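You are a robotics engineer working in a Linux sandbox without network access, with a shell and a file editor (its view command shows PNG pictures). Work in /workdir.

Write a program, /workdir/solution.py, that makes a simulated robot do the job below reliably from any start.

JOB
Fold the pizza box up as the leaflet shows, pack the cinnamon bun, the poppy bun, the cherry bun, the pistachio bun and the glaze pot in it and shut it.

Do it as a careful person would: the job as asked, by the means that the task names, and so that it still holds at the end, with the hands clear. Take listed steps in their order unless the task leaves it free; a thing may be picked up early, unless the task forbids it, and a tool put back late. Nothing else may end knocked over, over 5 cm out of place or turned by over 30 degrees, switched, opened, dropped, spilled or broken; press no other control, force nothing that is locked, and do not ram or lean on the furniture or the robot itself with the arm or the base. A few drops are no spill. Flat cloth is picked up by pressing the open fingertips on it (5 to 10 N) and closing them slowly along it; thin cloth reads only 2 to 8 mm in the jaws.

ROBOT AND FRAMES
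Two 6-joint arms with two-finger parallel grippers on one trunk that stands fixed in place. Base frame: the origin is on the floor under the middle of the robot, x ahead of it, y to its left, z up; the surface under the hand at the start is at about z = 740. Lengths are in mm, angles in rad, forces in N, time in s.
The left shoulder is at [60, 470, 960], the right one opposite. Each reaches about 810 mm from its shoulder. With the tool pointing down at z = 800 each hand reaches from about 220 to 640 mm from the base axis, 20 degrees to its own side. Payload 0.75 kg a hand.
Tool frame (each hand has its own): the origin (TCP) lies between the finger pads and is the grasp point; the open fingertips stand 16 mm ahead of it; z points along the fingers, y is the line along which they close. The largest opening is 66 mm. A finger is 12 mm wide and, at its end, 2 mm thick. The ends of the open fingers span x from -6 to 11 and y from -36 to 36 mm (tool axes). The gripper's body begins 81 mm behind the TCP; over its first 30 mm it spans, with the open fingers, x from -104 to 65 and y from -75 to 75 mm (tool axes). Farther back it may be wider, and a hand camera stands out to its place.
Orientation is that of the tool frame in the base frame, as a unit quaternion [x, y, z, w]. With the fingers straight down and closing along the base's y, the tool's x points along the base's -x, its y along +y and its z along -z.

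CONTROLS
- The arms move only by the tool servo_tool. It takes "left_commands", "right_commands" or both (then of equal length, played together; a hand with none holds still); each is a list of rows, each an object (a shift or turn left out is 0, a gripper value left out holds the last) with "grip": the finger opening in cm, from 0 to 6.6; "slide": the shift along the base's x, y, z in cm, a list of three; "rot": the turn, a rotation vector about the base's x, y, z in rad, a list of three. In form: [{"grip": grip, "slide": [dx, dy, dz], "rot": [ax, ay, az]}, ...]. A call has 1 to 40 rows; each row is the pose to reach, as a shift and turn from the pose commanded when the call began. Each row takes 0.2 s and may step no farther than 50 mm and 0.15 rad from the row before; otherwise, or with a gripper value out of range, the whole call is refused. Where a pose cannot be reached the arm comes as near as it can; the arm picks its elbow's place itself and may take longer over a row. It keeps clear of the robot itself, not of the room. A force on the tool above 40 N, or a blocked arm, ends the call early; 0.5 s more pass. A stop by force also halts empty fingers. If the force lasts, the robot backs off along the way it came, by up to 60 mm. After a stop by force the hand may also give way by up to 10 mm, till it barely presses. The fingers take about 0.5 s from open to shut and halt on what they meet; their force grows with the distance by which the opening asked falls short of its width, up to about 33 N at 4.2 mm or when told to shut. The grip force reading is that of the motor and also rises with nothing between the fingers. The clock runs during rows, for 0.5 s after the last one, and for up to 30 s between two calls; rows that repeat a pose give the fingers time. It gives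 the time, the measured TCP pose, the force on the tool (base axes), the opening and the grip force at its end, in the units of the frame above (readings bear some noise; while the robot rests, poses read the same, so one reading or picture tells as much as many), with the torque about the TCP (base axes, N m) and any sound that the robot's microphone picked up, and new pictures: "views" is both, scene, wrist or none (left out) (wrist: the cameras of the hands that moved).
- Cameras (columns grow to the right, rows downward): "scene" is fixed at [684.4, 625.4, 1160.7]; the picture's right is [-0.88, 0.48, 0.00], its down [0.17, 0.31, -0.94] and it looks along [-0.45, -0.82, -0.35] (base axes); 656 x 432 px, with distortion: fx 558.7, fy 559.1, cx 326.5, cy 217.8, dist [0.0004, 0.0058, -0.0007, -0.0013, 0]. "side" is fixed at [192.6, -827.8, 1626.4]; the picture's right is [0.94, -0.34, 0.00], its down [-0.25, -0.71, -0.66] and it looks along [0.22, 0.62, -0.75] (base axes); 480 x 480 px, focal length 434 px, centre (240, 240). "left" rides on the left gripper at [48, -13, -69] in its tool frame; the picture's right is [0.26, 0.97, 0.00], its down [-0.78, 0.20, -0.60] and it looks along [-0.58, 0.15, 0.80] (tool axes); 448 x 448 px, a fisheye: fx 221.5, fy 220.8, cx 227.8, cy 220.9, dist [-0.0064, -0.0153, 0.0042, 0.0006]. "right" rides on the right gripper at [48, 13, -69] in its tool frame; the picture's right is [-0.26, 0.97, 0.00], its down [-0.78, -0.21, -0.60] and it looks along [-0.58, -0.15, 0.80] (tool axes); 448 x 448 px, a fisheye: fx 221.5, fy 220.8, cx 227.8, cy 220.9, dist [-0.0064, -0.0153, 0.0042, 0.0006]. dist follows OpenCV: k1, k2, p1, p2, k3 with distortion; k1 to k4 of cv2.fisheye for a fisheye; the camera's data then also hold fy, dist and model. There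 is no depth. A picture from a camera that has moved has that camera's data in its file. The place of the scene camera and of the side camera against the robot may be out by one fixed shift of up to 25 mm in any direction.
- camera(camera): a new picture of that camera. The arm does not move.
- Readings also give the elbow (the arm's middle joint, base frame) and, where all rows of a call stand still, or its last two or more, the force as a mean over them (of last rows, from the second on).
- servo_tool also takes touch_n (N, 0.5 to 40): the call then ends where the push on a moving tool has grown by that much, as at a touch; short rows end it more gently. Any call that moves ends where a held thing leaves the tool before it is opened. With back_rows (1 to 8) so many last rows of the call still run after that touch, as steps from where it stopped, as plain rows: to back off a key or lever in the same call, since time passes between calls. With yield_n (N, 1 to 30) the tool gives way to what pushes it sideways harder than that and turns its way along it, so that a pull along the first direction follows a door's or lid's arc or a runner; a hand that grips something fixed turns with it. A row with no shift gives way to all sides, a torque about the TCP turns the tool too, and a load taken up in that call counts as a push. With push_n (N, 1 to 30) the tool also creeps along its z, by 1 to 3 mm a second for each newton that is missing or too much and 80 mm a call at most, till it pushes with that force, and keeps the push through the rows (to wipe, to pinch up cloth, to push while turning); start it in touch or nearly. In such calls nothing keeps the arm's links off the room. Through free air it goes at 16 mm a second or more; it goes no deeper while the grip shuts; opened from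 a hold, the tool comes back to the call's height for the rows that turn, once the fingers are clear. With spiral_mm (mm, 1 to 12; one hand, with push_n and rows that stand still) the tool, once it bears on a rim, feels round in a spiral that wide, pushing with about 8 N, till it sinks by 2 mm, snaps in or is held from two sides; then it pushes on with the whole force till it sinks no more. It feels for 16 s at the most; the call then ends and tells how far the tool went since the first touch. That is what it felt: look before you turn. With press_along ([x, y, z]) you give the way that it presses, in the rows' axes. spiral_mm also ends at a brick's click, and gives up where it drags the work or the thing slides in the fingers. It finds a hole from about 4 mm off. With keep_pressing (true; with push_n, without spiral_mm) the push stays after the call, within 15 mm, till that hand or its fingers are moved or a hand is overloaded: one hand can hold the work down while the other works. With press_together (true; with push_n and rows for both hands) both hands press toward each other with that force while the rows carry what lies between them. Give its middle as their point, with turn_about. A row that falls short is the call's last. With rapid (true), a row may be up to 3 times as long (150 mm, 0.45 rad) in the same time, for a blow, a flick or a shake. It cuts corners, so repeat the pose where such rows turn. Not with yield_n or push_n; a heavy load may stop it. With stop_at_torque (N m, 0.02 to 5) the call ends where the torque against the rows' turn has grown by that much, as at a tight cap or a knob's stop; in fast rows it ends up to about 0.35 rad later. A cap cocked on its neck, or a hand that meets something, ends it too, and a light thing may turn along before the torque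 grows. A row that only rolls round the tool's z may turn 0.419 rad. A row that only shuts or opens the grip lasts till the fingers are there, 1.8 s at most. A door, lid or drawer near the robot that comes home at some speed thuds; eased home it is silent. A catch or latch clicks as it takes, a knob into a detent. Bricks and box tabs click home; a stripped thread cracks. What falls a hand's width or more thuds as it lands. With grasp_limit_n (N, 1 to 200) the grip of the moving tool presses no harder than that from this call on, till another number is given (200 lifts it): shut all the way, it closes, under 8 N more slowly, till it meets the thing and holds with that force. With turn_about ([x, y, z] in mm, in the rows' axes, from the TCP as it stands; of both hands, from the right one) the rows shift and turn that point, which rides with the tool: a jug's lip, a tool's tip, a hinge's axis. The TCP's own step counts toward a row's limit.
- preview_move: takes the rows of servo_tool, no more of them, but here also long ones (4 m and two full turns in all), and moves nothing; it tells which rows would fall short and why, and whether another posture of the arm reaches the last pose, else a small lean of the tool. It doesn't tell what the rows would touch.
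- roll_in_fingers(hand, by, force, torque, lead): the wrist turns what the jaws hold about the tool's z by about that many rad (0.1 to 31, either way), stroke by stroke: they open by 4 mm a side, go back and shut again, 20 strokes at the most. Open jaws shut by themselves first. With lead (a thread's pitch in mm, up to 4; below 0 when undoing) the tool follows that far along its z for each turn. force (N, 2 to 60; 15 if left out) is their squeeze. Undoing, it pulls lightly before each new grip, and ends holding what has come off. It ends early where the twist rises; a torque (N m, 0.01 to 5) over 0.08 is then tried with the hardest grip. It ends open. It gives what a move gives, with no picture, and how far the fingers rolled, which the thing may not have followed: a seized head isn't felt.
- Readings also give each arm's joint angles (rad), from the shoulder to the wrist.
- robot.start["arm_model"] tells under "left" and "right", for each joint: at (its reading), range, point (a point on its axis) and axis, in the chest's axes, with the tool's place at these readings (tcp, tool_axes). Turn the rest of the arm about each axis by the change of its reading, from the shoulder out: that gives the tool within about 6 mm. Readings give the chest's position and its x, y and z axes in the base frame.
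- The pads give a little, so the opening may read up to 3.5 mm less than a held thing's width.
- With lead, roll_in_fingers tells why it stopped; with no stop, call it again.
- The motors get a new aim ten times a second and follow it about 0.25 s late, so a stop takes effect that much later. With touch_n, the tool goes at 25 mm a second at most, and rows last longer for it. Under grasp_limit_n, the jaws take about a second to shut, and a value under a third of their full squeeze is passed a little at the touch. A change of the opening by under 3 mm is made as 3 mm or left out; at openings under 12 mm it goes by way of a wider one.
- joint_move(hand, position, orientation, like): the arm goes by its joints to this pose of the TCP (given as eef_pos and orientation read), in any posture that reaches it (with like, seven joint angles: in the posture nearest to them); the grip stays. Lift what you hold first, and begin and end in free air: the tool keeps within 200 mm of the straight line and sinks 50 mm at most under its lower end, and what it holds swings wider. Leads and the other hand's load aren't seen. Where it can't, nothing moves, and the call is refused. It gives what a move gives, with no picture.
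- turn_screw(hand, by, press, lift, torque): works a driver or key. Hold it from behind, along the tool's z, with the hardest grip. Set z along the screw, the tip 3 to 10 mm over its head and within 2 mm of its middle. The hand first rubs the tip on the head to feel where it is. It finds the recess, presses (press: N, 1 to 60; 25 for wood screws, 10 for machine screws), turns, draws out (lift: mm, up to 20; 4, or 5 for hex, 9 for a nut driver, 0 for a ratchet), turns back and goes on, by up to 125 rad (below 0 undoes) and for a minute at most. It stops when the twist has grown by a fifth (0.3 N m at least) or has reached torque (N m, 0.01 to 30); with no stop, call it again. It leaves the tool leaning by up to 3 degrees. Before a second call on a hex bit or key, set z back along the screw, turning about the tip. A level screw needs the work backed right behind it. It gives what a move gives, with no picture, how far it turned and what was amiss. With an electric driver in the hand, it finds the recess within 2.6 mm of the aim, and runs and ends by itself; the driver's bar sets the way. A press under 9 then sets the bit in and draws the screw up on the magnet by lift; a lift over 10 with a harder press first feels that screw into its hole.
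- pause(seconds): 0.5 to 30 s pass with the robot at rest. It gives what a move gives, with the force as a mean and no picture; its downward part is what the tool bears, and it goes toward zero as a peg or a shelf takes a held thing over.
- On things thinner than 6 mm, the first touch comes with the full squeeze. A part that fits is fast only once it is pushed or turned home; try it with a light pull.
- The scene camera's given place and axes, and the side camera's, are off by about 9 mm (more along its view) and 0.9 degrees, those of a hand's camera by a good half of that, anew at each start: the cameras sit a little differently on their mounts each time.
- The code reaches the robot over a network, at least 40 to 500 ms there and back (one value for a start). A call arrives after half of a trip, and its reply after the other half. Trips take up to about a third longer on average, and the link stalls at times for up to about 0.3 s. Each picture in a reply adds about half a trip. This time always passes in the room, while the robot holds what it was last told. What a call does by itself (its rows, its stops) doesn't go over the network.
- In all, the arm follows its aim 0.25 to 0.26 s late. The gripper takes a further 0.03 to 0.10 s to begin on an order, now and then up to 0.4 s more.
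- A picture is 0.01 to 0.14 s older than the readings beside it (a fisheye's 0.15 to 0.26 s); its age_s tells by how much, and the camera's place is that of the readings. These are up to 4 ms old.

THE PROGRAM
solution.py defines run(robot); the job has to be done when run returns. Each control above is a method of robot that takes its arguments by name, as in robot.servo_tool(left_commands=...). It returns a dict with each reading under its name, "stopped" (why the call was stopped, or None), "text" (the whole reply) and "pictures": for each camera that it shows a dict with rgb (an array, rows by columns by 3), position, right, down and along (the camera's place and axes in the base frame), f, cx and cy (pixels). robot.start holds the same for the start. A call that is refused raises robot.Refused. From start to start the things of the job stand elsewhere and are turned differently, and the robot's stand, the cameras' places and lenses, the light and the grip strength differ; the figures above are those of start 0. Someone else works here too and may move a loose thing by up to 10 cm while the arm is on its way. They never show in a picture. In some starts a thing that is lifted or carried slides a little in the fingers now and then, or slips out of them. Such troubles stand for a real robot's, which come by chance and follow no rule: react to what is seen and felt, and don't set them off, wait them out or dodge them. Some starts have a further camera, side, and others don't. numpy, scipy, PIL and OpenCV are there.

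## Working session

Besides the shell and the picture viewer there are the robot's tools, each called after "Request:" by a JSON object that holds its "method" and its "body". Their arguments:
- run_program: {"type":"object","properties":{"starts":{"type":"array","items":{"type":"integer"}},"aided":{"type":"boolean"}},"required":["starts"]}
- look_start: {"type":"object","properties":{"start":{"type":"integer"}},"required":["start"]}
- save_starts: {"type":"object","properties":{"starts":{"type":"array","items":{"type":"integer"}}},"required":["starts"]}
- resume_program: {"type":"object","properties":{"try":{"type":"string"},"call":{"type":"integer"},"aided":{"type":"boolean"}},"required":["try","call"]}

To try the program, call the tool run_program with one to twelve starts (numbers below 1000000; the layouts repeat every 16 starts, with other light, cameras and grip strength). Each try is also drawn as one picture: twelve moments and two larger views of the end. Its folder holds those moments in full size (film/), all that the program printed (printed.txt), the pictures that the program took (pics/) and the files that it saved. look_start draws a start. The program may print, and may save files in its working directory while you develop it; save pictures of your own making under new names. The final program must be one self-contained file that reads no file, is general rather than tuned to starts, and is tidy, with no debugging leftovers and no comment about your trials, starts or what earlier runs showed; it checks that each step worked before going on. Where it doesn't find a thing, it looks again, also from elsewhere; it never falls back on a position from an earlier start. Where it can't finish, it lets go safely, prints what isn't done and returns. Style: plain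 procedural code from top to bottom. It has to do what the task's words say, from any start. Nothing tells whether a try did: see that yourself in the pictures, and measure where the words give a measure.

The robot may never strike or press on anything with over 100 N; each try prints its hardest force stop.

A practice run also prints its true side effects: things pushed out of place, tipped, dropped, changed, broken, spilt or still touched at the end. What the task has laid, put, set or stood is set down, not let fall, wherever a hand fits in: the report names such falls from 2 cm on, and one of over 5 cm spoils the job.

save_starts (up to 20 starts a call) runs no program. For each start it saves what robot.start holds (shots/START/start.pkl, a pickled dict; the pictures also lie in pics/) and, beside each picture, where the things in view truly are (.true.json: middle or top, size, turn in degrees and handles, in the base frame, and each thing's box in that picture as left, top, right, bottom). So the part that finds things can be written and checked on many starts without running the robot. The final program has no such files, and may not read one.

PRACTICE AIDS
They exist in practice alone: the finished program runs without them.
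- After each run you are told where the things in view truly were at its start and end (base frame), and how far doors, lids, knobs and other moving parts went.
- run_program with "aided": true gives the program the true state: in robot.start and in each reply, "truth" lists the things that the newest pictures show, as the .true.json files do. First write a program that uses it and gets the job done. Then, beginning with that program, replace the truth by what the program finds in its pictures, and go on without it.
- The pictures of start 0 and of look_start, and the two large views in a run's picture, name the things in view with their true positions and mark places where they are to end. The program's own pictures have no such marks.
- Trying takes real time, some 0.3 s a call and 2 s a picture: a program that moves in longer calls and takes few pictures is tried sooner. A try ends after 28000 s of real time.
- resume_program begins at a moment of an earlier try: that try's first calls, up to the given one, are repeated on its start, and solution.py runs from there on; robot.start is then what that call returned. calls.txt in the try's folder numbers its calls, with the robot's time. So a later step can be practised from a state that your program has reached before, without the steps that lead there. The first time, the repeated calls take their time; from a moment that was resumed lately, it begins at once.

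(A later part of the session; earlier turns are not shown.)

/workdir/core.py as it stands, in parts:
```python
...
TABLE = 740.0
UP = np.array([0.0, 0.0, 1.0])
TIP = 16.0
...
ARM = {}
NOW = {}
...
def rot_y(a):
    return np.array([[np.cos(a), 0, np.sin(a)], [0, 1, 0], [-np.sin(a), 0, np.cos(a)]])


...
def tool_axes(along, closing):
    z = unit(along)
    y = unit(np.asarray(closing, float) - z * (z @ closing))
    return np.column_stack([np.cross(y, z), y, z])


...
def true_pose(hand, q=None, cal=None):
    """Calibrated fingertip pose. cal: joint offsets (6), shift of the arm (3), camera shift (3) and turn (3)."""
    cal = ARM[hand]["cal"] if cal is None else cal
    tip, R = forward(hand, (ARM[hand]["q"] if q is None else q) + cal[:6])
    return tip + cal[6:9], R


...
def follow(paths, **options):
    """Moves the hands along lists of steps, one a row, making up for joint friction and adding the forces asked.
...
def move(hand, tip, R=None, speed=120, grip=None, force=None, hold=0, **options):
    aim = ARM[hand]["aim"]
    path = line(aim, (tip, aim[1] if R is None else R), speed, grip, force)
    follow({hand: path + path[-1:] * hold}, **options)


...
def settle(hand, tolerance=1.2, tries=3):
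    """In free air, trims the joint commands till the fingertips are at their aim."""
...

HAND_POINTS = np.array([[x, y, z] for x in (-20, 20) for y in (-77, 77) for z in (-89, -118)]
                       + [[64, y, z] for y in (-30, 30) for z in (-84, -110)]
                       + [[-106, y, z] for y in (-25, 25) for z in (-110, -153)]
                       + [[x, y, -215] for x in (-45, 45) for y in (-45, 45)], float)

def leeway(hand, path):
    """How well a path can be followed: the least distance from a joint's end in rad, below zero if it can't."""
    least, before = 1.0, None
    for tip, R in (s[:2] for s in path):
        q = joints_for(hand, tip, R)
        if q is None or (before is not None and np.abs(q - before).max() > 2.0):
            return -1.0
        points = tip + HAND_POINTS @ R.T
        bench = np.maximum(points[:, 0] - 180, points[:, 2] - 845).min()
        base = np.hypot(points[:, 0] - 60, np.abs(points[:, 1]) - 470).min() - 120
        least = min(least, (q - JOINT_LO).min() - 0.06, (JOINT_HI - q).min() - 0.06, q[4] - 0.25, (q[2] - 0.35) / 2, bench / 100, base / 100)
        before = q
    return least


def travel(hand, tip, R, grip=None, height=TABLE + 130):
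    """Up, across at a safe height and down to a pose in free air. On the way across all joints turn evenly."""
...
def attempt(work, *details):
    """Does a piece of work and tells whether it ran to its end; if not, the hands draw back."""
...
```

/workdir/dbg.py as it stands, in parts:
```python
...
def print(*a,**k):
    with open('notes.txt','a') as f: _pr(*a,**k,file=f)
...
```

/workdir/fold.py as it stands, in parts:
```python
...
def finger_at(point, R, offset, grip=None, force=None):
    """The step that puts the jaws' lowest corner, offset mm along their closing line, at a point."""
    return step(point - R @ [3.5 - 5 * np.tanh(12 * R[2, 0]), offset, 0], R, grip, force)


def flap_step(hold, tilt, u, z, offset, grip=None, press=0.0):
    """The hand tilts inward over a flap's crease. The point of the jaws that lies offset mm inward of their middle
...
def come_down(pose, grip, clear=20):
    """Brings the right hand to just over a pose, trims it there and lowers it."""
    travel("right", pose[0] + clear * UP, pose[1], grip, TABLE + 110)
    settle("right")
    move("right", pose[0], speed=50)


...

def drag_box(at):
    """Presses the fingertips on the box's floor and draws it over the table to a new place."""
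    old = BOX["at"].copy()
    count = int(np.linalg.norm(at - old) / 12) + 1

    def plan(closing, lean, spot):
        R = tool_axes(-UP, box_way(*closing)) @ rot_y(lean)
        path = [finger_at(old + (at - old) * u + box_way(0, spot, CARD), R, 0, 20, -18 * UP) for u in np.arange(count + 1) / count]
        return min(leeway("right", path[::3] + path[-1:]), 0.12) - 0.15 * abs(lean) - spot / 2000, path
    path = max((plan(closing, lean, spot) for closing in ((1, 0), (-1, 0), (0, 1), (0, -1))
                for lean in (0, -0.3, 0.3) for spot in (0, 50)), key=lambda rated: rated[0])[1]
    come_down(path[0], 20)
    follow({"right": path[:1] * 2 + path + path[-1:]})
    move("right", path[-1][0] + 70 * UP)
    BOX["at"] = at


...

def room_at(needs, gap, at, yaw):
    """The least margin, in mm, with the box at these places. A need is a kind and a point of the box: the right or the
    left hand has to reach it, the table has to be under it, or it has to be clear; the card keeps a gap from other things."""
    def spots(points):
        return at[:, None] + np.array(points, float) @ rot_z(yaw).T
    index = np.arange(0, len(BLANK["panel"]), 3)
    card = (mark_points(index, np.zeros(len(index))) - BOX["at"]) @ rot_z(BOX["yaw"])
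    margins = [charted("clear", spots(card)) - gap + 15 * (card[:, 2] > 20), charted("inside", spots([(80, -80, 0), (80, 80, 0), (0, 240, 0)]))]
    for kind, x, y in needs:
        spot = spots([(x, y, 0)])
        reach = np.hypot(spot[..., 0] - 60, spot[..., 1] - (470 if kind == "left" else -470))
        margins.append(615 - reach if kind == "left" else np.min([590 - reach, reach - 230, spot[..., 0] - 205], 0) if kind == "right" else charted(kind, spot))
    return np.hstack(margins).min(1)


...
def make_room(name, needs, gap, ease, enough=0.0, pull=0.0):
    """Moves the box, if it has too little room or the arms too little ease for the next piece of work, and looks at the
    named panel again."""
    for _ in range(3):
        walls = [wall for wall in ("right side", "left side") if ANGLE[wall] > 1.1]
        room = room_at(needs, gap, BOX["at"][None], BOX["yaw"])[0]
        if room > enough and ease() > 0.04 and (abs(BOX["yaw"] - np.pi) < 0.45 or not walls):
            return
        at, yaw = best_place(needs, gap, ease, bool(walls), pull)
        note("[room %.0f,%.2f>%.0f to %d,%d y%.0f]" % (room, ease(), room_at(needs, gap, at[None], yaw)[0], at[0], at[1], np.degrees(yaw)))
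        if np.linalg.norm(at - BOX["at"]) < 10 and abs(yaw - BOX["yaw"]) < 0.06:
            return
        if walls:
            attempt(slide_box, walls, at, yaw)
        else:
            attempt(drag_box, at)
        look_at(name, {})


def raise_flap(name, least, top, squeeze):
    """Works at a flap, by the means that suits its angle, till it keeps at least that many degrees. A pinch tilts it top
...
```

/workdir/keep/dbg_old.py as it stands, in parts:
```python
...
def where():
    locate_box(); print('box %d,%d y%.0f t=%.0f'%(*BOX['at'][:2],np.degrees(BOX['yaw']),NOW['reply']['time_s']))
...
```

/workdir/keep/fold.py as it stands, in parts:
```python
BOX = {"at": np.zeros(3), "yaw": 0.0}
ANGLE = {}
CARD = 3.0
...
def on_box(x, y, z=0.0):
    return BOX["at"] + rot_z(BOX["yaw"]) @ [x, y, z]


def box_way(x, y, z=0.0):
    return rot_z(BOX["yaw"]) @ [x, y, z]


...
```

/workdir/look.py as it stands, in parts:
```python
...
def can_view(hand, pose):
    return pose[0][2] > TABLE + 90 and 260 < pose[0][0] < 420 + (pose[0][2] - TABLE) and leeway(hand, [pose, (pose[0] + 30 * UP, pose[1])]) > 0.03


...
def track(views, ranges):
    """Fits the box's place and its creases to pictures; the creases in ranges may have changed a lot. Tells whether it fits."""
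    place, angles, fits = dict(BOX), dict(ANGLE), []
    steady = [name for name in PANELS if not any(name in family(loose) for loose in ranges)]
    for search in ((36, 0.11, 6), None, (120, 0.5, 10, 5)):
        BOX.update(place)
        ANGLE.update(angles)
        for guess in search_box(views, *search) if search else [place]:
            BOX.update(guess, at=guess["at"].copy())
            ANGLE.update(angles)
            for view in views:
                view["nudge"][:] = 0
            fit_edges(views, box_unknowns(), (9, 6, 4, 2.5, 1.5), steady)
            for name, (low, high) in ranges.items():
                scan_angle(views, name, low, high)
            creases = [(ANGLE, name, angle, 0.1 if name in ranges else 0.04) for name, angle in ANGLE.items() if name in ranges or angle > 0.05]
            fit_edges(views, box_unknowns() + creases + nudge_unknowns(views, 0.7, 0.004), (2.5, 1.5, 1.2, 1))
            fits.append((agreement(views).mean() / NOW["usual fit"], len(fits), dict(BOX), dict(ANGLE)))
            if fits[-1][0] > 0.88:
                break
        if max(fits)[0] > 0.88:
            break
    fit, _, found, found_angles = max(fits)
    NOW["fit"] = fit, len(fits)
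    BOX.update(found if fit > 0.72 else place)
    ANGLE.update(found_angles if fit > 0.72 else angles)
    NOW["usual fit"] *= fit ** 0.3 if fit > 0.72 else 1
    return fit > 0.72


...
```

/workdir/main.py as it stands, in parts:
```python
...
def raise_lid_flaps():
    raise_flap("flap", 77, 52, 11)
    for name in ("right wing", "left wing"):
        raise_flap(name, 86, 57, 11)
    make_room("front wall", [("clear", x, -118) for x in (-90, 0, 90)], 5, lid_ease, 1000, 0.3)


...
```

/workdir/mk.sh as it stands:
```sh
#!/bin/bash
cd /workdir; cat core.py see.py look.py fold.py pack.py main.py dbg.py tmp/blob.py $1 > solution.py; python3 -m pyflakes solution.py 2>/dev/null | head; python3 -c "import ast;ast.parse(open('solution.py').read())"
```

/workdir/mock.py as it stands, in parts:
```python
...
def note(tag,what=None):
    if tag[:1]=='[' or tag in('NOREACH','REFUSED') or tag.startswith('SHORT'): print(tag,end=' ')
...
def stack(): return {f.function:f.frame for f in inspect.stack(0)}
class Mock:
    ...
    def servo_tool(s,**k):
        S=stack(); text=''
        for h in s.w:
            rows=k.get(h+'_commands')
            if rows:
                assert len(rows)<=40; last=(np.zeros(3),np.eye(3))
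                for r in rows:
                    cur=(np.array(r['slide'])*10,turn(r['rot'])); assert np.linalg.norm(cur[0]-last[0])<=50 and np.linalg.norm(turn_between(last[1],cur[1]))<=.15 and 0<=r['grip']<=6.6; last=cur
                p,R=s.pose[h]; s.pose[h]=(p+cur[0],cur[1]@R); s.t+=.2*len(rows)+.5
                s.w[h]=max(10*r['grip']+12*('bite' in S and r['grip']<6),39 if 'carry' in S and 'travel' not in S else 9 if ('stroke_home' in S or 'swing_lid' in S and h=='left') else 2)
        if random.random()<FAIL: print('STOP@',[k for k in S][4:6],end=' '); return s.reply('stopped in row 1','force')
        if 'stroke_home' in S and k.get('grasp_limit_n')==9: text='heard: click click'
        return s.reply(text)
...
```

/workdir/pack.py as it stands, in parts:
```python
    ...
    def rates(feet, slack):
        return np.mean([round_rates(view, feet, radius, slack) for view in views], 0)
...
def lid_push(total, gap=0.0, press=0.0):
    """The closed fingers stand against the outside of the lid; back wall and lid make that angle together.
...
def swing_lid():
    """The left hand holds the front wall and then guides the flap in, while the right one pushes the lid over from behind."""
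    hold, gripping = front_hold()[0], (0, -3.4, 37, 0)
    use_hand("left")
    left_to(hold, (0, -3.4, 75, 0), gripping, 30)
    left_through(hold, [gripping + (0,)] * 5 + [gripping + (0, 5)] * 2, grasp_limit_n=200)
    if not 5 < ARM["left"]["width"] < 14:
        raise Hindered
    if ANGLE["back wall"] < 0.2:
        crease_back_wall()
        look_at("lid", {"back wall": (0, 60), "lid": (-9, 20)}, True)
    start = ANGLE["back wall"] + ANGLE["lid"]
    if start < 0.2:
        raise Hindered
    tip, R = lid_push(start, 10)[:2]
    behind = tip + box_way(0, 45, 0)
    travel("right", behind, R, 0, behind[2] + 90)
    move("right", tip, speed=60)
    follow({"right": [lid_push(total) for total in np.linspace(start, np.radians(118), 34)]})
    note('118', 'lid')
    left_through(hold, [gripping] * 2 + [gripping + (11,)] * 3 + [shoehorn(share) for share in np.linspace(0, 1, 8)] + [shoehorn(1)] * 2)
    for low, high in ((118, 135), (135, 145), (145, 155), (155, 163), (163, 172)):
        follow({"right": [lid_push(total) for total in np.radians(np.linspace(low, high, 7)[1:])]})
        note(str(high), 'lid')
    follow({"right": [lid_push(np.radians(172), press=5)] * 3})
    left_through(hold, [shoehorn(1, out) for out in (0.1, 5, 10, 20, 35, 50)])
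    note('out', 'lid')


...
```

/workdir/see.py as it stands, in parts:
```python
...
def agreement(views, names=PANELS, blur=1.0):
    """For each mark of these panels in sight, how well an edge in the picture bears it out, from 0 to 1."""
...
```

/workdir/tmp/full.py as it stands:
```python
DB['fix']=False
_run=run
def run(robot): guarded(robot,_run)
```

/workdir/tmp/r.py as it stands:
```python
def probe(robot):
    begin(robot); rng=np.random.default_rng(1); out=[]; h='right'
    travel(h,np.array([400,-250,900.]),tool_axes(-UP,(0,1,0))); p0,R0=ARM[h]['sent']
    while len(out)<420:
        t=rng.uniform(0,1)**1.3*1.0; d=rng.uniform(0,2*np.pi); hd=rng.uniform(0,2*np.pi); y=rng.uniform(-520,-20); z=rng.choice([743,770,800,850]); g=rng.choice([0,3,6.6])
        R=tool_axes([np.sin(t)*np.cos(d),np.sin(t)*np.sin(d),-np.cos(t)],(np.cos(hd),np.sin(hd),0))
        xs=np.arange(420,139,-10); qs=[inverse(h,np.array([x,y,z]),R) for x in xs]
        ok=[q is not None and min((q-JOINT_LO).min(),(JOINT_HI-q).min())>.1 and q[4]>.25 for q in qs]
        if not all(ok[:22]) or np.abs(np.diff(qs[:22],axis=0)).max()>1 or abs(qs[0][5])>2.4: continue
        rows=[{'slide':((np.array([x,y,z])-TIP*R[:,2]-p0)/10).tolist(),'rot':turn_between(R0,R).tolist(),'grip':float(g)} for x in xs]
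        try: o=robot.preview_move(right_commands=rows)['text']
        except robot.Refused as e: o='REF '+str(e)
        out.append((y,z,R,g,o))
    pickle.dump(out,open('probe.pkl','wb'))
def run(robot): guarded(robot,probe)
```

```bash
cd /workdir && python3 - <<'E'
def sub(f,a,b,n=1):
    s=open(f).read(); assert s.count(a)>=1,(f,a); open(f,'w').write(s.replace(a,b) if n==0 else s.replace(a,b,n))
s=open('core.py').read()
i=s.index('HAND_POINTS = '); j=s.index('def leeway')
s=s[:i]+'''# Balls that cover a hand, in tool axes from its fingertips, with their radii.
HAND_BALLS = np.array([(0, 34, -26, 25), (0, -34, -26, 25), (0, 30, -92, 51), (0, -30, -92, 51), (-82, 0, -135, 37), (56, 0, -96, 13), (0, 0, -171, 44)], float)


def body_gap(tip, R):
    """How far a hand keeps from the robot's bench and from the feet of its arms."""
    x, y, z = (tip + HAND_BALLS[:, :3] @ R.T).T
    beside, above = np.array([x - 180, np.hypot(x - 60, np.abs(y) - 470) - 112]), np.array([z - 842, z - 905])
    return (np.where(np.minimum(beside, above) > 0, np.hypot(beside, above), np.maximum(beside, above)) - HAND_BALLS[:, 3]).min()


'''+s[j:]
open('core.py','w').write(s)
sub('core.py','''        points = tip + HAND_POINTS @ R.T
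        bench = np.maximum(points[:, 0] - 180, points[:, 2] - 845).min()
        base = np.hypot(points[:, 0] - 60, np.abs(points[:, 1]) - 470).min() - 120
''','')
sub('core.py','bench / 100, base / 100)','body_gap(tip, R) / 100)')
sub('look.py','''    return pose[0][2] > TABLE + 90 and 260 < pose[0][0] < 420 + (pose[0][2] - TABLE) and leeway(hand, [pose, (pose[0] + 30 * UP, pose[1])]) > 0.03
''','''    (tip, R), (other, R_other) = pose, ARM["left" if hand == "right" else "right"]["aim"][:2]
    apart = min(np.linalg.norm(tip - a * R[:, 2] - other + b * R_other[:, 2]) for a, b in product((0, 130, 215), repeat=2))
    return tip[2] > TABLE + 90 and 260 < tip[0] < 420 + (tip[2] - TABLE) and apart > 230 and leeway(hand, [pose, (tip + 30 * UP, R)]) > 0.03
''')
sub('look.py','''            fits.append((agreement(views).mean() / NOW["usual fit"], len(fits), dict(BOX), dict(ANGLE)))''','''            rates = agreement(views)
            fits.append((rates.sum() / max(len(rates), 100) / NOW["usual fit"], len(fits), dict(BOX), dict(ANGLE)))''')
s=open('fold.py').read()
i=s.index('def drag_box'); j=s.index('def room_at')
s=s[:i]+'''def box_route(at, yaw):
    """The box's places on the way to a new one."""
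    count = int(max(np.linalg.norm(at - BOX["at"]) / 13, abs(yaw - BOX["yaw"]) / 0.04)) + 1
    return [{"at": BOX["at"] + (at - BOX["at"]) * u, "yaw": BOX["yaw"] + (yaw - BOX["yaw"]) * u} for u in np.arange(count + 1) / count]


def best_path(route, holds, pose):
    """The right hand's steps along the box's route, in the best of these holds, which are given with their costs."""
    rated = []
    for cost, hold in holds:
        path = []
        for place in route:
            BOX.update(place)
            path.append(pose(*hold))
        rated.append((min(leeway("right", path[::3] + path[-1:]), 0.12) - cost, len(rated), path))
    BOX.update(route[0])
    return max(rated)[2]


def haul(route, path):
    """Takes the box along its route; if the hand is stopped, the box has come as far as the hand."""
    try:
        follow({"right": path[:1] * 4 + path + path[-1:]}, grasp_limit_n=200)
    finally:
        BOX.update(route[np.argmin([np.linalg.norm(pose[0] - ARM["right"]["aim"][0]) for pose in path])])


def drag_box(route):
    """Presses the fingertips on the box's floor and draws it over the table."""
    def pose(closing, lean, spot):
        return finger_at(on_box(0, spot, CARD), tool_axes(-UP, box_way(*closing)) @ rot_y(lean), 0, 20, -18 * UP)
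    holds = product(((1, 0), (-1, 0), (0, 1), (0, -1)), (0, -0.3, 0.3), (0, 50))
    path = best_path(route, [(0.15 * abs(hold[1]) + hold[2] / 2000, hold) for hold in holds], pose)
    come_down(path[0], 20)
    haul(route, path)
    move("right", path[-1][0] + 70 * UP)


def slide_box(route, walls):
    """Takes one of these standing walls between the fingers and slides the box over the table. A loose wall is eased
    upright by that; a locked one is eased outward, where it leaves room for the lid's wing."""
    def pose(*hold):
        tilt = -0.05 if ANGLE["front wall"] > 1.4 else ANGLE[hold[0]] + 0.05 - np.pi / 2
        return flap_step(hold, tilt, -28 * np.sin(tilt), 28 * np.cos(tilt), 0, 0)
    holds = product(walls, (1, -1), (0, -0.3, 0.3), (0, -40, 40))
    path = best_path(route, [(0.15 * abs(hold[2]) + abs(hold[3]) / 2000, hold) for hold in holds], pose)
    tip, R = path[0][:2]
    travel("right", tip - 45 * R[:, 2], R, 40, TABLE + 110)
    settle("right")
    move("right", tip, speed=70)
    haul(route, path)
    move("right", path[-1][0], grip=30, hold=2)
    move("right", path[-1][0] - 50 * path[-1][1][:, 2])


'''+s[j:]
open('fold.py','w').write(s)
sub('fold.py','attempt(slide_box, walls, at, yaw)','attempt(slide_box, box_route(at, yaw), walls)')
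sub('fold.py','attempt(drag_box, at)','attempt(drag_box, box_route(at, yaw))')
sub('pack.py','''    for low, high in ((118, 135), (135, 145), (145, 155), (155, 163), (163, 172)):
        follow({"right": [lid_push(total) for total in np.radians(np.linspace(low, high, 7)[1:])]})
        note(str(high), 'lid')
''','''    for degrees in range(118, 172, 6):
        follow({"right": [lid_push(total) for total in np.radians(degrees + np.arange(1.5, 6.1, 1.5))]})
        lag = np.linalg.norm(true_pose("right")[0] - ARM["right"]["aim"][0])
        note("L%.0f" % lag, 'lid' if degrees in (130, 148, 166) else None)
        if lag > 13:
            follow({"right": [lid_push(total) for total in np.linspace(np.radians(degrees), 0.9, 20)]})
            raise Hindered
''')
sub('main.py','raise_flap(name, 86, 57, 11)','raise_flap(name, 85.5, 56, 11)')
E
for s in 074_start96 074_start97 074_start101 074_start107; do python3 mock.py $s 2>&1 | tail -12 | sed 's/|2 //g; s/\b[a-z]\{1,3\}[0-9]\{1,2\} //g'; done
```

```text
[room -7,0.10>41 to 396,-228 y186] [room -52,-1.00>27 to 336,-168 y168] [room -23,0.11>48 to 336,-168 y180] [room -62,-0.47>40 to 432,-132 y180] [room 52,0.10>4 to 300,-84 y180] [room 4,0.19>4 to 300,-84 y180] [cin r 0.110 l0.15] [pop l 0.083 l-0.42] [che l 0.063 l0.00] [pis l 0.094 l0.00] [gla l 0.111 l-0.15] 
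END layout 0 calls 674 t 1245 cpu 12 box [300. -84. 740.] 180
[room -12,-0.37>40 to 402,-198 y179] [room 19,-1.00>91 to 372,-264 y180] [room -74,-1.00>40 to 354,-132 y180] [room -33,-0.29>41 to 426,-114 y180] [room 66,0.12>8 to 300,-54 y180] [room 8,0.18>8 to 300,-54 y180] [cin l 0.107 l-0.42] [pop l 0.107 l-0.42] [che l 0.113 l0.15] [pis l 0.116 l0.15] [gla l 0.116 l-0.15] 
END layout 1 calls 671 t 1205 cpu 11 box [300. -54. 740.] 180
[room -7,0.01>36 to 486,-390 y194] [room -240,-1.00>44 to 420,-90 y180] [room -26,0.12>44 to 486,-72 y180] [room 91,0.11>6 to 378,24 y180] [room 6,0.24>6 to 378,24 y180] [cin l 0.112 l0.15] [pop l 0.111 l-0.30] [che l 0.113 l0.15] [pis l 0.117 l0.15] [gla l 0.115 l-0.15] 
END layout 5 calls 664 t 1227 cpu 12 box [378.  24. 740.] 180
[room -5,0.02>-1 to 384,-162 y193] [room -1,0.10>-1 to 384,-162 y193] [room -1,0.10>-1 to 384,-162 y193] [room -1,0.11>7 to 366,-174 y193] [room 21,-0.07>45 to 384,-186 y180] [room 16,-1.00>60 to 348,-222 y180] [room -26,-1.00>40 to 348,-132 y180] [room -38,-0.35>42 to 414,-84 y180] [room 46,0.13>4 to 306,-42 y180] [room 4,0.18>4 to 306,-42 y180] [cin l 0.111 l0.15] [pop l 0.110 l-0.30] [che l 0.113 l0.15] [pis l 0.116 l0.15] [gla l 0.115 l-0.15] 
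END layout 11 calls 692 t 1237 cpu 14 box [306. -42. 740.] 180
```

```bash
cd /workdir && python3 - <<'E'
s=open('mock.py').read()
s=s.replace("last=cur\n","last=cur; RR=cur[1]@s.pose[h][1]; gap=min(gap,body_gap(s.pose[h][0]+cur[0]+TIP*RR[:,2],RR))\n").replace("S=stack(); text=''","S=stack(); text=''; gap=99").replace("        if random.random()<FAIL","        if gap<-4: print('BODY%.0f'%gap,[k for k in S][4:7],end=' ')\n        if random.random()<FAIL")
open('mock.py','w').write(s)
E
for s in 074_start96 074_start97 074_start101 074_start107; do python3 mock.py $s 2>&1 | grep -oE "BODY[^]]*]|OOR[^]]*]|END.*|Error.*"; done; cp tmp/full.py tmp/r.py; ./mk.sh tmp/r.py
```

```text
END layout 0 calls 674 t 1245 cpu 11 box [300. -84. 740.] 180
END layout 1 calls 671 t 1205 cpu 11 box [300. -54. 740.] 180
END layout 5 calls 664 t 1227 cpu 13 box [378.  24. 740.] 180
END layout 11 calls 692 t 1237 cpu 14 box [306. -42. 740.] 180
```

Request:
{"method": "run_program", "body": {"starts": [102,106,110,104], "aided": true}}

```text
start 102: the program ran to its end; ended at 2485 s after 1108 calls; force stops 2, the hardest at 40 N; side effects: none; picture: runs/077_start102/film.png
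truly, at the start (base frame, mm): pizza box middle [490.0, -259.0, 741.0], turned 156.0 degrees; cinnamon bun middle [427.0, 35.0, 762.0]; pizza box inside top [489.0, -261.0, 743.0], turned 156.0 degrees; poppy bun middle [398.0, 120.0, 762.0]; cherry bun middle [512.0, 63.0, 762.0]; pistachio bun middle [483.0, 148.0, 762.0]; glaze pot middle [597.0, 92.0, 764.0], turned -71.0 degrees; dark serving board middle [498.0, 106.0, 745.0], turned -71.0 degrees; pizza box right front ear middle [433.0, -99.0, 741.0], turned to -0.0 degrees (shut 90.0, open 0.0); pizza box right side middle [383.0, -210.0, 741.0], turned to 0.0 degrees (shut 90.0, open 0.0); pizza box inner wall middle [566.0, -93.0, 741.0], turned to 0.0 degrees (shut 90.0, open 0.0); pizza box wall top middle [554.0, -120.0, 741.0], turned to -0.0 degrees (shut 90.0, open 0.0); pizza box right back ear middle [332.0, -322.0, 741.0], turned to 0.0 degrees (shut 90.0, open 0.0); pizza box front wall middle [541.0, -147.0, 741.0], turned to -0.0 degrees (shut 90.0, open 0.0); pizza box back wall middle [439.0, -371.0, 741.0], turned to -0.0 degrees (shut 90.0, open 0.0); pizza box right lid wing middle [291.0, -437.0, 741.0], turned to 0.0 degrees (shut 90.0, open 0.0)
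truly, at the end (base frame, mm): pizza box middle [385.0, -115.0, 741.0], turned -178.0 degrees; cinnamon bun middle [346.0, -160.0, 755.0]; pizza box inside top [386.0, -117.0, 743.0], turned -178.0 degrees; poppy bun middle [429.0, -153.0, 755.0]; cherry bun middle [426.0, -75.0, 755.0]; pistachio bun middle [343.0, -74.0, 755.0]; glaze pot middle [381.0, -118.0, 757.0], turned 34.0 degrees; pizza box right back ear middle [327.0, -211.0, 768.0], turned to 90.0 degrees (shut 90.0, open 0.0); pizza box back wall middle [389.0, -211.0, 768.0], turned to 90.4 degrees (shut 90.0, open 0.0); pizza box left back ear middle [452.0, -206.0, 768.0], turned to 90.0 degrees (shut 90.0, open 0.0); dark serving board middle [504.0, 119.0, 745.0], turned -73.0 degrees; pizza box lid middle [386.0, -120.0, 792.0], turned to 91.2 degrees (shut 90.0, open 0.0); pizza box right lid wing middle [298.0, -120.0, 771.0], turned to 88.0 degrees (shut 90.0, open 0.0); pizza box right side middle [294.0, -119.0, 768.0], turned to 89.4 degrees (shut 90.0, open 0.0); pizza box left lid wing middle [473.0, -113.0, 771.0], turned to 88.0 degrees (shut 90.0, open 0.0); pizza box left side middle [477.0, -111.0, 768.0], turned to 89.4 degrees (shut 90.0, open 0.0)
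truly, parts that move: pizza box right front ear turns from 90 (shut) to 0 (open) degrees: -0 at the start, -7.2 to 144.1 on the way, 89.6 at the end; pizza box right side turns from 90 (shut) to 0 (open) degrees: 0 at the start, 0 to 139.6 on the way, 89.4 at the end; pizza box inner wall turns from 90 (shut) to 0 (open) degrees: 0 at the start, -3.9 to 104.3 on the way, 98.2 at the end; pizza box wall top turns from 90 (shut) to 0 (open) degrees: -0 at the start, -0.1 to 99.9 on the way, 81 at the end; pizza box right back ear turns from 90 (shut) to 0 (open) degrees: 0 at the start, -7.4 to 147.2 on the way, 90 at the end; pizza box front wall turns from 90 (shut) to 0 (open) degrees: -0 at the start, -0.1 to 91.3 on the way, 89.5 at the end; pizza box back wall turns from 90 (shut) to 0 (open) degrees: -0 at the start, -0.6 to 90.4 on the way, 90.4 at the end; pizza box right lid wing turns from 90 (shut) to 0 (open) degrees: 0 at the start, 0 to 143 on the way, 88 at the end

start 106: the program ran to its end; ended at 2467 s after 1028 calls; force stops 1, the hardest at 40 N; side effects: none; picture: runs/077_start106/film.png
truly, at the start (base frame, mm): pizza box middle [479.0, -324.0, 741.0], turned 144.0 degrees; cinnamon bun middle [355.0, 35.0, 762.0]; pizza box inside top [478.0, -325.0, 743.0], turned 144.0 degrees; poppy bun middle [362.0, 125.0, 762.0]; cherry bun middle [445.0, 28.0, 762.0]; pistachio bun middle [451.0, 118.0, 762.0]; glaze pot middle [535.0, 22.0, 764.0], turned -94.0 degrees; dark serving board middle [448.0, 73.0, 745.0], turned -94.0 degrees; pizza box right side middle [383.0, -254.0, 741.0], turned to 0.0 degrees (shut 90.0, open 0.0); pizza box right back ear middle [311.0, -353.0, 741.0], turned to 0.0 degrees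 (shut 90.0, open 0.0); pizza box right front ear middle [456.0, -155.0, 741.0], turned to -0.0 degrees (shut 90.0, open 0.0); pizza box back wall middle [406.0, -423.0, 741.0], turned to -0.0 degrees (shut 90.0, open 0.0); pizza box front wall middle [551.0, -224.0, 741.0], turned to -0.0 degrees (shut 90.0, open 0.0); pizza box right lid wing middle [247.0, -458.0, 741.0], turned to 0.0 degrees (shut 90.0, open 0.0); pizza box wall top middle [569.0, -200.0, 741.0], turned to -0.0 degrees (shut 90.0, open 0.0); pizza box inner wall middle [586.0, -176.0, 741.0], turned to 0.0 degrees (shut 90.0, open 0.0)
truly, at the end (base frame, mm): pizza box middle [330.0, -124.0, 741.0], turned 179.0 degrees; cinnamon bun middle [289.0, -165.0, 755.0]; pizza box inside top [330.0, -125.0, 743.0], turned 179.0 degrees; poppy bun middle [369.0, -163.0, 755.0]; cherry bun middle [372.0, -80.0, 755.0]; pistachio bun middle [289.0, -78.0, 755.0]; glaze pot middle [328.0, -125.0, 757.0], turned -140.0 degrees; pizza box back wall middle [328.0, -220.0, 768.0], turned to 90.4 degrees (shut 90.0, open 0.0); pizza box left back ear middle [391.0, -218.0, 768.0], turned to 90.0 degrees (shut 90.0, open 0.0); pizza box right back ear middle [266.0, -216.0, 768.0], turned to 90.0 degrees (shut 90.0, open 0.0); pizza box lid middle [330.0, -128.0, 791.0], turned to 91.6 degrees (shut 90.0, open 0.0); dark serving board middle [448.0, 75.0, 745.0], turned -95.0 degrees; pizza box left lid wing middle [418.0, -127.0, 770.0], turned to 88.0 degrees (shut 90.0, open 0.0); pizza box left side middle [422.0, -125.0, 768.0], turned to 89.5 degrees (shut 90.0, open 0.0); pizza box right lid wing middle [242.0, -124.0, 770.0], turned to 88.0 degrees (shut 90.0, open 0.0); pizza box right side middle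 [238.0, -122.0, 768.0], turned to 89.5 degrees (shut 90.0, open 0.0)
truly, parts that move: pizza box right side turns from 90 (shut) to 0 (open) degrees: 0 at the start, 0 to 141.1 on the way, 89.5 at the end; pizza box right back ear turns from 90 (shut) to 0 (open) degrees: 0 at the start, -10.8 to 146.5 on the way, 90 at the end; pizza box right front ear turns from 90 (shut) to 0 (open) degrees: -0 at the start, -10.5 to 142.8 on the way, 89.6 at the end; pizza box back wall turns from 90 (shut) to 0 (open) degrees: -0 at the start, -1 to 90.4 on the way, 90.4 at the end; pizza box front wall turns from 90 (shut) to 0 (open) degrees: -0 at the start, -0.2 to 91.5 on the way, 89.6 at the end; pizza box right lid wing turns from 90 (shut) to 0 (open) degrees: 0 at the start, 0 to 146.4 on the way, 88 at the end; pizza box wall top turns from 90 (shut) to 0 (open) degrees: -0 at the start, -0 to 96.1 on the way, 80.1 at the end; pizza box inner wall turns from 90 (shut) to 0 (open) degrees: 0 at the start, -3.8 to 109.3 on the way, 99.1 at the end

start 110: the program ran to its end; ended at 2894 s after 1278 calls; force stops 7, the hardest at 47 N; side effects: none; picture: runs/077_start110/film.png
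truly, at the start (base frame, mm): pizza box middle [329.0, -258.0, 741.0], turned -177.0 degrees; cinnamon bun middle [327.0, 14.0, 762.0]; pizza box inside top [329.0, -260.0, 743.0], turned -177.0 degrees; poppy bun middle [319.0, 103.0, 762.0]; cherry bun middle [417.0, 21.0, 762.0]; pistachio bun middle [409.0, 110.0, 762.0]; glaze pot middle [506.0, 29.0, 764.0], turned -85.0 degrees; pizza box front wall middle [323.0, -135.0, 741.0], turned to -0.0 degrees (shut 90.0, open 0.0); dark serving board middle [413.0, 66.0, 745.0], turned -85.0 degrees; pizza box left side middle [447.0, -253.0, 741.0], turned to 0.0 degrees (shut 90.0, open 0.0); pizza box wall top middle [322.0, -105.0, 741.0], turned to -0.0 degrees (shut 90.0, open 0.0); pizza box left front ear middle [441.0, -130.0, 741.0], turned to -0.0 degrees (shut 90.0, open 0.0); pizza box inner wall middle [320.0, -76.0, 741.0], turned to 0.0 degrees (shut 90.0, open 0.0); pizza box right side middle [211.0, -264.0, 741.0], turned to -0.0 degrees (shut 90.0, open 0.0); pizza box back wall middle [335.0, -381.0, 741.0], turned to -0.0 degrees (shut 90.0, open 0.0); pizza box right front ear middle [205.0, -142.0, 741.0], turned to -0.0 degrees (shut 90.0, open 0.0)
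truly, at the end (base frame, mm): pizza box middle [315.0, -144.0, 741.0], turned -179.0 degrees; cinnamon bun middle [272.0, -186.0, 755.0]; pizza box inside top [315.0, -145.0, 743.0], turned -179.0 degrees; poppy bun middle [354.0, -182.0, 755.0]; cherry bun middle [352.0, -101.0, 755.0]; pistachio bun middle [277.0, -102.0, 755.0]; glaze pot middle [325.0, -144.0, 757.0], turned 41.0 degrees; pizza box back wall middle [316.0, -240.0, 768.0], turned to 90.4 degrees (shut 90.0, open 0.0); pizza box left back ear middle [379.0, -236.0, 768.0], turned to 90.0 degrees (shut 90.0, open 0.0); pizza box right back ear middle [254.0, -238.0, 768.0], turned to 90.0 degrees (shut 90.0, open 0.0); pizza box lid middle [315.0, -148.0, 791.0], turned to 91.6 degrees (shut 90.0, open 0.0); box leaflet middle [688.0, -579.0, 873.0], turned -107.0 degrees; pizza box left lid wing middle [402.0, -144.0, 770.0], turned to 88.0 degrees (shut 90.0, open 0.0); pizza box left side middle [406.0, -142.0, 768.0], turned to 89.5 degrees (shut 90.0, open 0.0); pizza box right lid wing middle [227.0, -147.0, 770.0], turned to 88.0 degrees (shut 90.0, open 0.0); pizza box right side middle [223.0, -145.0, 768.0], turned to 89.5 degrees (shut 90.0, open 0.0)
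truly, parts that move: pizza box front wall turns from 90 (shut) to 0 (open) degrees: -0 at the start, -0.1 to 97.6 on the way, 89.5 at the end; pizza box left side turns from 90 (shut) to 0 (open) degrees: 0 at the start, 0 to 141.6 on the way, 89.5 at the end; pizza box wall top turns from 90 (shut) to 0 (open) degrees: -0 at the start, -0.1 to 95.9 on the way, 81.7 at the end; pizza box left front ear turns from 90 (shut) to 0 (open) degrees: -0 at the start, -11.4 to 140.6 on the way, 89.6 at the end; pizza box inner wall turns from 90 (shut) to 0 (open) degrees: 0 at the start, -3.7 to 108.6 on the way, 97.4 at the end; pizza box right side turns from 90 (shut) to 0 (open) degrees: -0 at the start, -0 to 140.4 on the way, 89.5 at the end; pizza box back wall turns from 90 (shut) to 0 (open) degrees: -0 at the start, -0.6 to 90.4 on the way, 90.4 at the end; pizza box right front ear turns from 90 (shut) to 0 (open) degrees: -0 at the start, -8.9 to 144.3 on the way, 89.6 at the end

start 104: the program ran to its end; ended at 1971 s after 871 calls; force stops 0; side effects: none; picture: runs/077_start104/film.png
truly, at the start (base frame, mm): pizza box middle [349.0, -216.0, 741.0], turned 149.0 degrees; cinnamon bun middle [318.0, 96.0, 762.0]; pizza box inside top [349.0, -218.0, 743.0], turned 149.0 degrees; poppy bun middle [318.0, 186.0, 762.0]; cherry bun middle [408.0, 97.0, 762.0]; pistachio bun middle [407.0, 186.0, 762.0]; glaze pot middle [498.0, 97.0, 764.0], turned -90.0 degrees; dark serving board middle [408.0, 142.0, 745.0], turned -90.0 degrees; pizza box right side middle [248.0, -156.0, 741.0], turned to 0.0 degrees (shut 90.0, open 0.0); pizza box front wall middle [412.0, -110.0, 741.0], turned to -0.0 degrees (shut 90.0, open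 0.0); pizza box right front ear middle [310.0, -51.0, 741.0], turned to 0.0 degrees (shut 90.0, open 0.0); pizza box wall top middle [427.0, -84.0, 741.0], turned to -0.0 degrees (shut 90.0, open 0.0); pizza box inner wall middle [442.0, -59.0, 741.0], turned to -0.0 degrees (shut 90.0, open 0.0); pizza box back wall middle [287.0, -322.0, 741.0], turned to -0.0 degrees (shut 90.0, open 0.0); pizza box left side middle [451.0, -276.0, 741.0], turned to -0.0 degrees (shut 90.0, open 0.0); pizza box right back ear middle [185.0, -262.0, 741.0], turned to 0.0 degrees (shut 90.0, open 0.0)
truly, at the end (base frame, mm): pizza box middle [308.0, -65.0, 741.0], turned -178.0 degrees; cinnamon bun middle [265.0, -111.0, 755.0]; pizza box inside top [308.0, -67.0, 743.0], turned -178.0 degrees; poppy bun middle [352.0, -112.0, 755.0]; cherry bun middle [348.0, -23.0, 755.0]; pistachio bun middle [264.0, -24.0, 755.0]; glaze pot middle [309.0, -70.0, 757.0], turned -148.0 degrees; dark serving board middle [408.0, 142.0, 745.0], turned -90.0 degrees; pizza box back wall middle [311.0, -161.0, 768.0], turned to 90.5 degrees (shut 90.0, open 0.0); pizza box left back ear middle [373.0, -156.0, 768.0], turned to 90.5 degrees (shut 90.0, open 0.0); pizza box right back ear middle [249.0, -160.0, 768.0], turned to 90.5 degrees (shut 90.0, open 0.0); dark trug handle middle [675.0, 390.0, 748.0], turned -90.0 degrees; pizza box wall top middle [304.0, 28.0, 795.0], turned to 80.4 degrees (shut 90.0, open 0.0); box leaflet middle [735.0, -394.0, 873.0], turned -104.0 degrees; pizza box front wall middle [304.0, 32.0, 768.0], turned to 89.5 degrees (shut 90.0, open 0.0); pizza box left front ear middle [367.0, 30.0, 768.0], turned to 89.6 degrees (shut 90.0, open 0.0)
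truly, parts that move: pizza box right side turns from 90 (shut) to 0 (open) degrees: 0 at the start, 0 to 141.2 on the way, 89.5 at the end; pizza box front wall turns from 90 (shut) to 0 (open) degrees: -0 at the start, -0.1 to 91.4 on the way, 89.5 at the end; pizza box right front ear turns from 90 (shut) to 0 (open) degrees: 0 at the start, -10.6 to 145.8 on the way, 89.6 at the end; pizza box wall top turns from 90 (shut) to 0 (open) degrees: -0 at the start, -0.1 to 98.5 on the way, 80.4 at the end; pizza box inner wall turns from 90 (shut) to 0 (open) degrees: -0 at the start, -3.8 to 108.8 on the way, 98.7 at the end; pizza box back wall turns from 90 (shut) to 0 (open) degrees: -0 at the start, -0.3 to 90.5 on the way, 90.5 at the end; pizza box left side turns from 90 (shut) to 0 (open) degrees: -0 at the start, -0 to 141.8 on the way, 89.5 at the end; pizza box right back ear turns from 90 (shut) to 0 (open) degrees: 0 at the start, -10.9 to 146.7 on the way, 90.5 at the end
```

```bash
cd /workdir; mkdir -p keep/077 && cp core.py see.py look.py fold.py pack.py main.py dbg.py keep/077/; cat > nt.sh <<'E'
#!/bin/bash
# nt.sh dir [grep pattern] : compact notes
cat $1/notes.txt | tr -d '\n' | sed 's/CP /\nCP /g; s/ e-\?[0-3]\.[0-9],-\?[0-3]\.[0-9],-\?[0-1]\.[0-9]//g; s/the force on the tool passed its limit at//g; s/(the readings are from after the stop); the comman[a-z]*//g; s/ out of reach, approached as far as the arm can: row [0-9]* (row [0-9]*: the arm would//g' | sed "s/ f[0-9]*\/1 / /g; s/\([0-9][0-9] \)\{10,\}\[[^]]*\] cal\( \[[^]]*\]\)\{3\}/CAL/g; s/{0\.[6-9][0-9] }[a-z]*:-\?[0-2],-\?[0-2],-\?[0-2] //g; s/(0\.[6-9][0-9] [^)]*)[a-z]*:-\?[0-3],-\?[0-3],-\?[0-2] /. /g" | grep -E "${2:-.}"
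E
for s in 102 106; do echo "== $s"; ./nt.sh runs/077_start$s | cut -c1-2600; echo; done
```

```text
== 102
CAL gauge [4.  2.6] 0.3 
CP raise_sides call 56 t=135 box 494,-256 y156 |rs -1(0) g0.4 c-1 t-14=0 |rs -0(1) g0.5 c-1 t-13=1 |rs 0(1) g0.6 c-2 t-15=4 |rs 3(4) g0.2 c-1 t-12=5 |rs 5(5) g0.9 c-3 t-14=8 |rs 7(8) c-2 t-6=54 |rs 29(28) [room -10,0.14>41 to 510,-258 y152] | r2.1=87 o=140 |rs 83(82) |ls 0(0) [room -4,0.13>40 to 438,-276 y180] | g0.2 c-0 t-13=7 |ls 7(7) c-0 SHORT ['stopped in row 13 (right hand):  40 N '] |ls 20(19) c0 t-5=69 |ls 39(38) r2.1=88 o=141 |ls 84(83) 
CP turn_ears_in call 287 t=686 box 406,-283 y184 |rfe -1(-1) SHORT ['stopped in row 2 (right hand):  40 N '] |rfe 79(78) rs 77(76) |lfe -2(-1) e143/84 |lfe 85(84) ls 84(82) |lbe -2(-1) e143/84 |lbe 85(84) ls 84(82) |rbe -1(-1) e147/82 |rbe 85(86) rs 82(81) 
CP roll_front call 390 t=894 box 396,-298 y188 |wt 1(-0) g-0.2 g0.5 c-0 t-1=27/14 |wt 9(10) c-1 t-4=50/11 |wt 25(25) c-0 t-17=100/10 |wt 57(57) 
CP roll call 447 t=1052 box 399,-318 y189 [room -138,-1.00>-16 to 408,-156 y162] | [room -11,0.02>-11 to 390,-162 y162] | [room -12,0.07>-11 to 390,-162 y162] CAL | 
CP roll2 call 523 t=1265 box 388,-165 y163 w2.00/58/1 66/38/-4 36/57/0 F1:48/57/0 F5:68/57/0 F6:90/52/0 F-6:90/50/0 F5:87/59/1 F-1:91/60/2 F6:91/63/9 F11:91/63/27 F17:91/64/31 F6:89/96/53 F6:89/97/63 w21.4 g24:89/93/69 w21.2 g23:89/91/71 w20.7 g22:89/90/73 w20.4 g21:89/88/75 w19.9 g21:89/87/77 w17.8 g20:89/80/87 S w17.9 z17.2 F17 89/80/88 [] ~ w15.9 g4:89/73/99 w14.3 g5:89/72/102 ~ w10.4 g2:90/78/102 w8.8 g10:90/78/102 S w8.8 z16.3 F13 90/80/100 ['click, click'] |fw 92(90) 
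CP raise_lid_flaps call 586 t=1376 box 389,-169 y163 |f 2(0) [room -31,0.12>42 to 420,-168 y180] | g0.0 g1.1 c-1 t-12=14 |f 15(14) c-0 t-4=66 |f 35(35) r2.0=89 o=143 |f 85(84) |rw 2(0) [room -24,0.19>37 to 456,-342 y186] | g0.8 c-0 t-14=17 |rw 17(17) c-2 t-5=70 |rw 35(36) r2.1=88 o=142 |rw 85(84) f97/2 r2.0=90 o=143 |rw 86(85) f98/2 |lw 2(1) g0.1 g1.7 c-1 t-12=5 |lw 6(5) c-1 t-16=18 |lw 19(18) c-1 t-5=72 |lw 37(37) r2.1=88 o=147 |lw 88(87) f96/2 [room 57,-1.00>7 to 384,-120 y180] | f102/2 [room 7,0.14>7 to 384,-120 y180] 
CP pack call 819 t=1955 box 384,-120 y181  [cin r 0.105 l0.42] . w46.1 g0.1 .  [pop l 0.088 l-0.42] . w45.8 g0.4 .  [pop r 0.113 l0.15] . w46.1 g0.4 .  [che l 0.057 l-0.42] . w46.0 g0.5 .  [pis l 0.059 l-0.42] . w46.1 g0.6 (0.74 1.6,-2.5)pis:1,-4,0  [gla l 0.080 l-0.42] . w39.6 g6.4 .  [gla r 0.100 l-0.42] . w39.7 g6.7 . 
CP close_box call 1051 t=2340 box 384,-120 y181 | f95/2 lift:0/10/84/85/87 |bw 21(0) l -0(-2) e0.2,-4.1,0.1 118:0/27/84/85/87 L4 L3 L4:0/44/84/85/87 L3 L3 L4:0/61/84/87/87 L7 L4 L4:0/79/104/88/88 out:0/80/96/88/88 press:0/91/90/88/88 off:0/91/89/88/88 |l 85(91) e0.3,-4.0,-0.1 
CP end call 1107 t=2480 box 388,-116 y183 

== 106
CAL gauge [-4.6  2.9] 0.2 
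CP raise_sides call 54 t=138 box 474,-320 y144 |rs 0(0) [room -7,0.21>41 to 426,-336 y144] | g0.6 c-5 t-13=16 |rs 16(15) c-7 t-3=66 |rs 35(34) r1.9=88 o=141 |rs 84(83) |ls 1(1) [room 13,0.29>42 to 450,-348 y180] | g-0.4 g1.0 c-1 t-12=12 |ls 12(12) c0 t-5=62 |ls 33(32) r1.8=90 o=141 |ls 84(83) 
CP turn_ears_in call 188 t=484 box 433,-351 y178 |rfe -0(-1) e143/84 |rfe 86(84) rs 82(82) |lfe -1(-1) e143/84 |lfe 85(84) ls 83(82) |lbe -2(-1) e144/85 |lbe 84(85) ls 83(83) |rbe 0(-1) e146/83 |rbe 85(86) rs 83(82) 
CP roll_front call 287 t=706 box 430,-354 y177 |wt 1(-0) g-0.1 g1.3 c-0 t-0=27/15 |wt 10(9) c-1 t-4=48/12 |wt 22(23) c-2 t-16=95/10 ~ |wt 52(52) r1.8=84/6 o=96/8 |wt 57(57) 
CP roll call 361 t=919 box 431,-374 y176 [room -199,-1.00>-5 to 342,-168 y168] | [room -3,0.06>-6 to 336,-162 y168] | [room -1,0.07>-6 to 342,-162 y168] CAL | 
CP roll2 call 433 t=1109 box 337,-166 y168 w1.92/59/-2 70/34/-4 38/52/1 F-3:51/52/1 F6:70/52/1 F6:91/52/1 F-4:90/52/1 F5:90/57/2 F7:92/56/8 F8:91/56/20 F12:91/55/38 F13:91/47/62 ~ F2:90/74/67 F1:90/76/75 ~ ~ w15.3 g10:89/84/81 w15.3 g10:89/84/81 w14.2 g18:89/81/86 w13.5 g33:89/80/88 w13.3 g33:89/79/90 w13.0 g33:89/78/90 S w13.9 z30.3 F18 89/78/91 [] ~ w16.8 g3:89/75/91 w14.2 g8:89/76/93 w13.0 g16:89/74/96 w10.7 g19:90/70/105 w9.3 g18:90/70/108 S w9.4 z23.2 F17 90/69/109 [] w16.5 g0:90/70/109 w13.5 g0:90/70/109 w10.5 g0:90/70/109 w8.5 g18:90/71/109 S w8.5 z26.8 F23 90/80/100 ['click, click'] |fw 91(90) 
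CP raise_lid_flaps call 501 t=1240 box 336,-172 y169 |f 2(0) f84/7 [room -18,0.13>40 to 360,-174 y180] | g-0.1 g0.8 c0 t-13=18 |f 18(18) c-0 t-1=86 |f 48(48) r1.8=90 o=143 |f 85(84) |rw 3(0) [room -33,-0.23>42 to 444,-168 y180] | g0.7 c-6 t-7=36 |rw 18(17) SHORT ['stopped in row 9 (right hand):  40 N '] |rw 19(17) c-8 t1=75 |rw 41(41) r1.8=89 o=146 |rw 87(87) |lw 3(0) g0.4 c-0 t-12=0 |lw 3(0) g1.1 c-3 t-15=0 |lw 2(0) g1.0 c-2 t-13=0 |lw 3(0) g0.3 c-10 t-14=4 |lw 6(4) g0.8 c-8 t-6=42 |lw 22(20) c-0 t-4=75 |lw 38(38) f102/2 r1.9=89 o=144 |lw 86(85) [room 19,0.07>4 to 324,-126 y180] | f84/7 [room -2,0.19>4 to 324,-126 y180] 
CP pack call 790 t=1972 box 324,-121 y179 {0.76 }pis:3,1,-0  [cin r 0.112 l0.15] . w45.9 g0.5 .  [pop r 0.051 l0.42] . w46.0 g0.4 SHORT ['right hand out of reach, approached as far as the arm can: row 7 (row 7: joint 6 at its end (1 is at the shoulder); short by 13.0 ']  [pop r 0.105 l-0.42] . w46.0 g0.2 .  [che r 0.105 l-0.30] . w46.0 g0.7 (0.69 2.7,0.7)che:4,2,-0  [pis l 0.059 l-0.42] (0.78 1.2,0.2)pis:4,1,-0 w45.8 g0.3 .  [gla l 0.055 l-0.42] . w42.0 g8.4 . 
CP close_box call 973 t=2314 box 324,-121 y179 | f92/2 lift:0/9/84/86/84 |bw 21(0) l 1(-2) f93/2 118:0/28/84/86/84 L2 L3 L2:0/45/84/86/85 L3 L1 L3:0/64/89/87/87 L2 L1 L3:0/82/104/88/88 out:0/83/95/88/88 press:0/92/89/88/88 off:0/92/89/88/88 |l 86(92) 
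CP end call 1027 t=2462 box 325,-124 y179 
```

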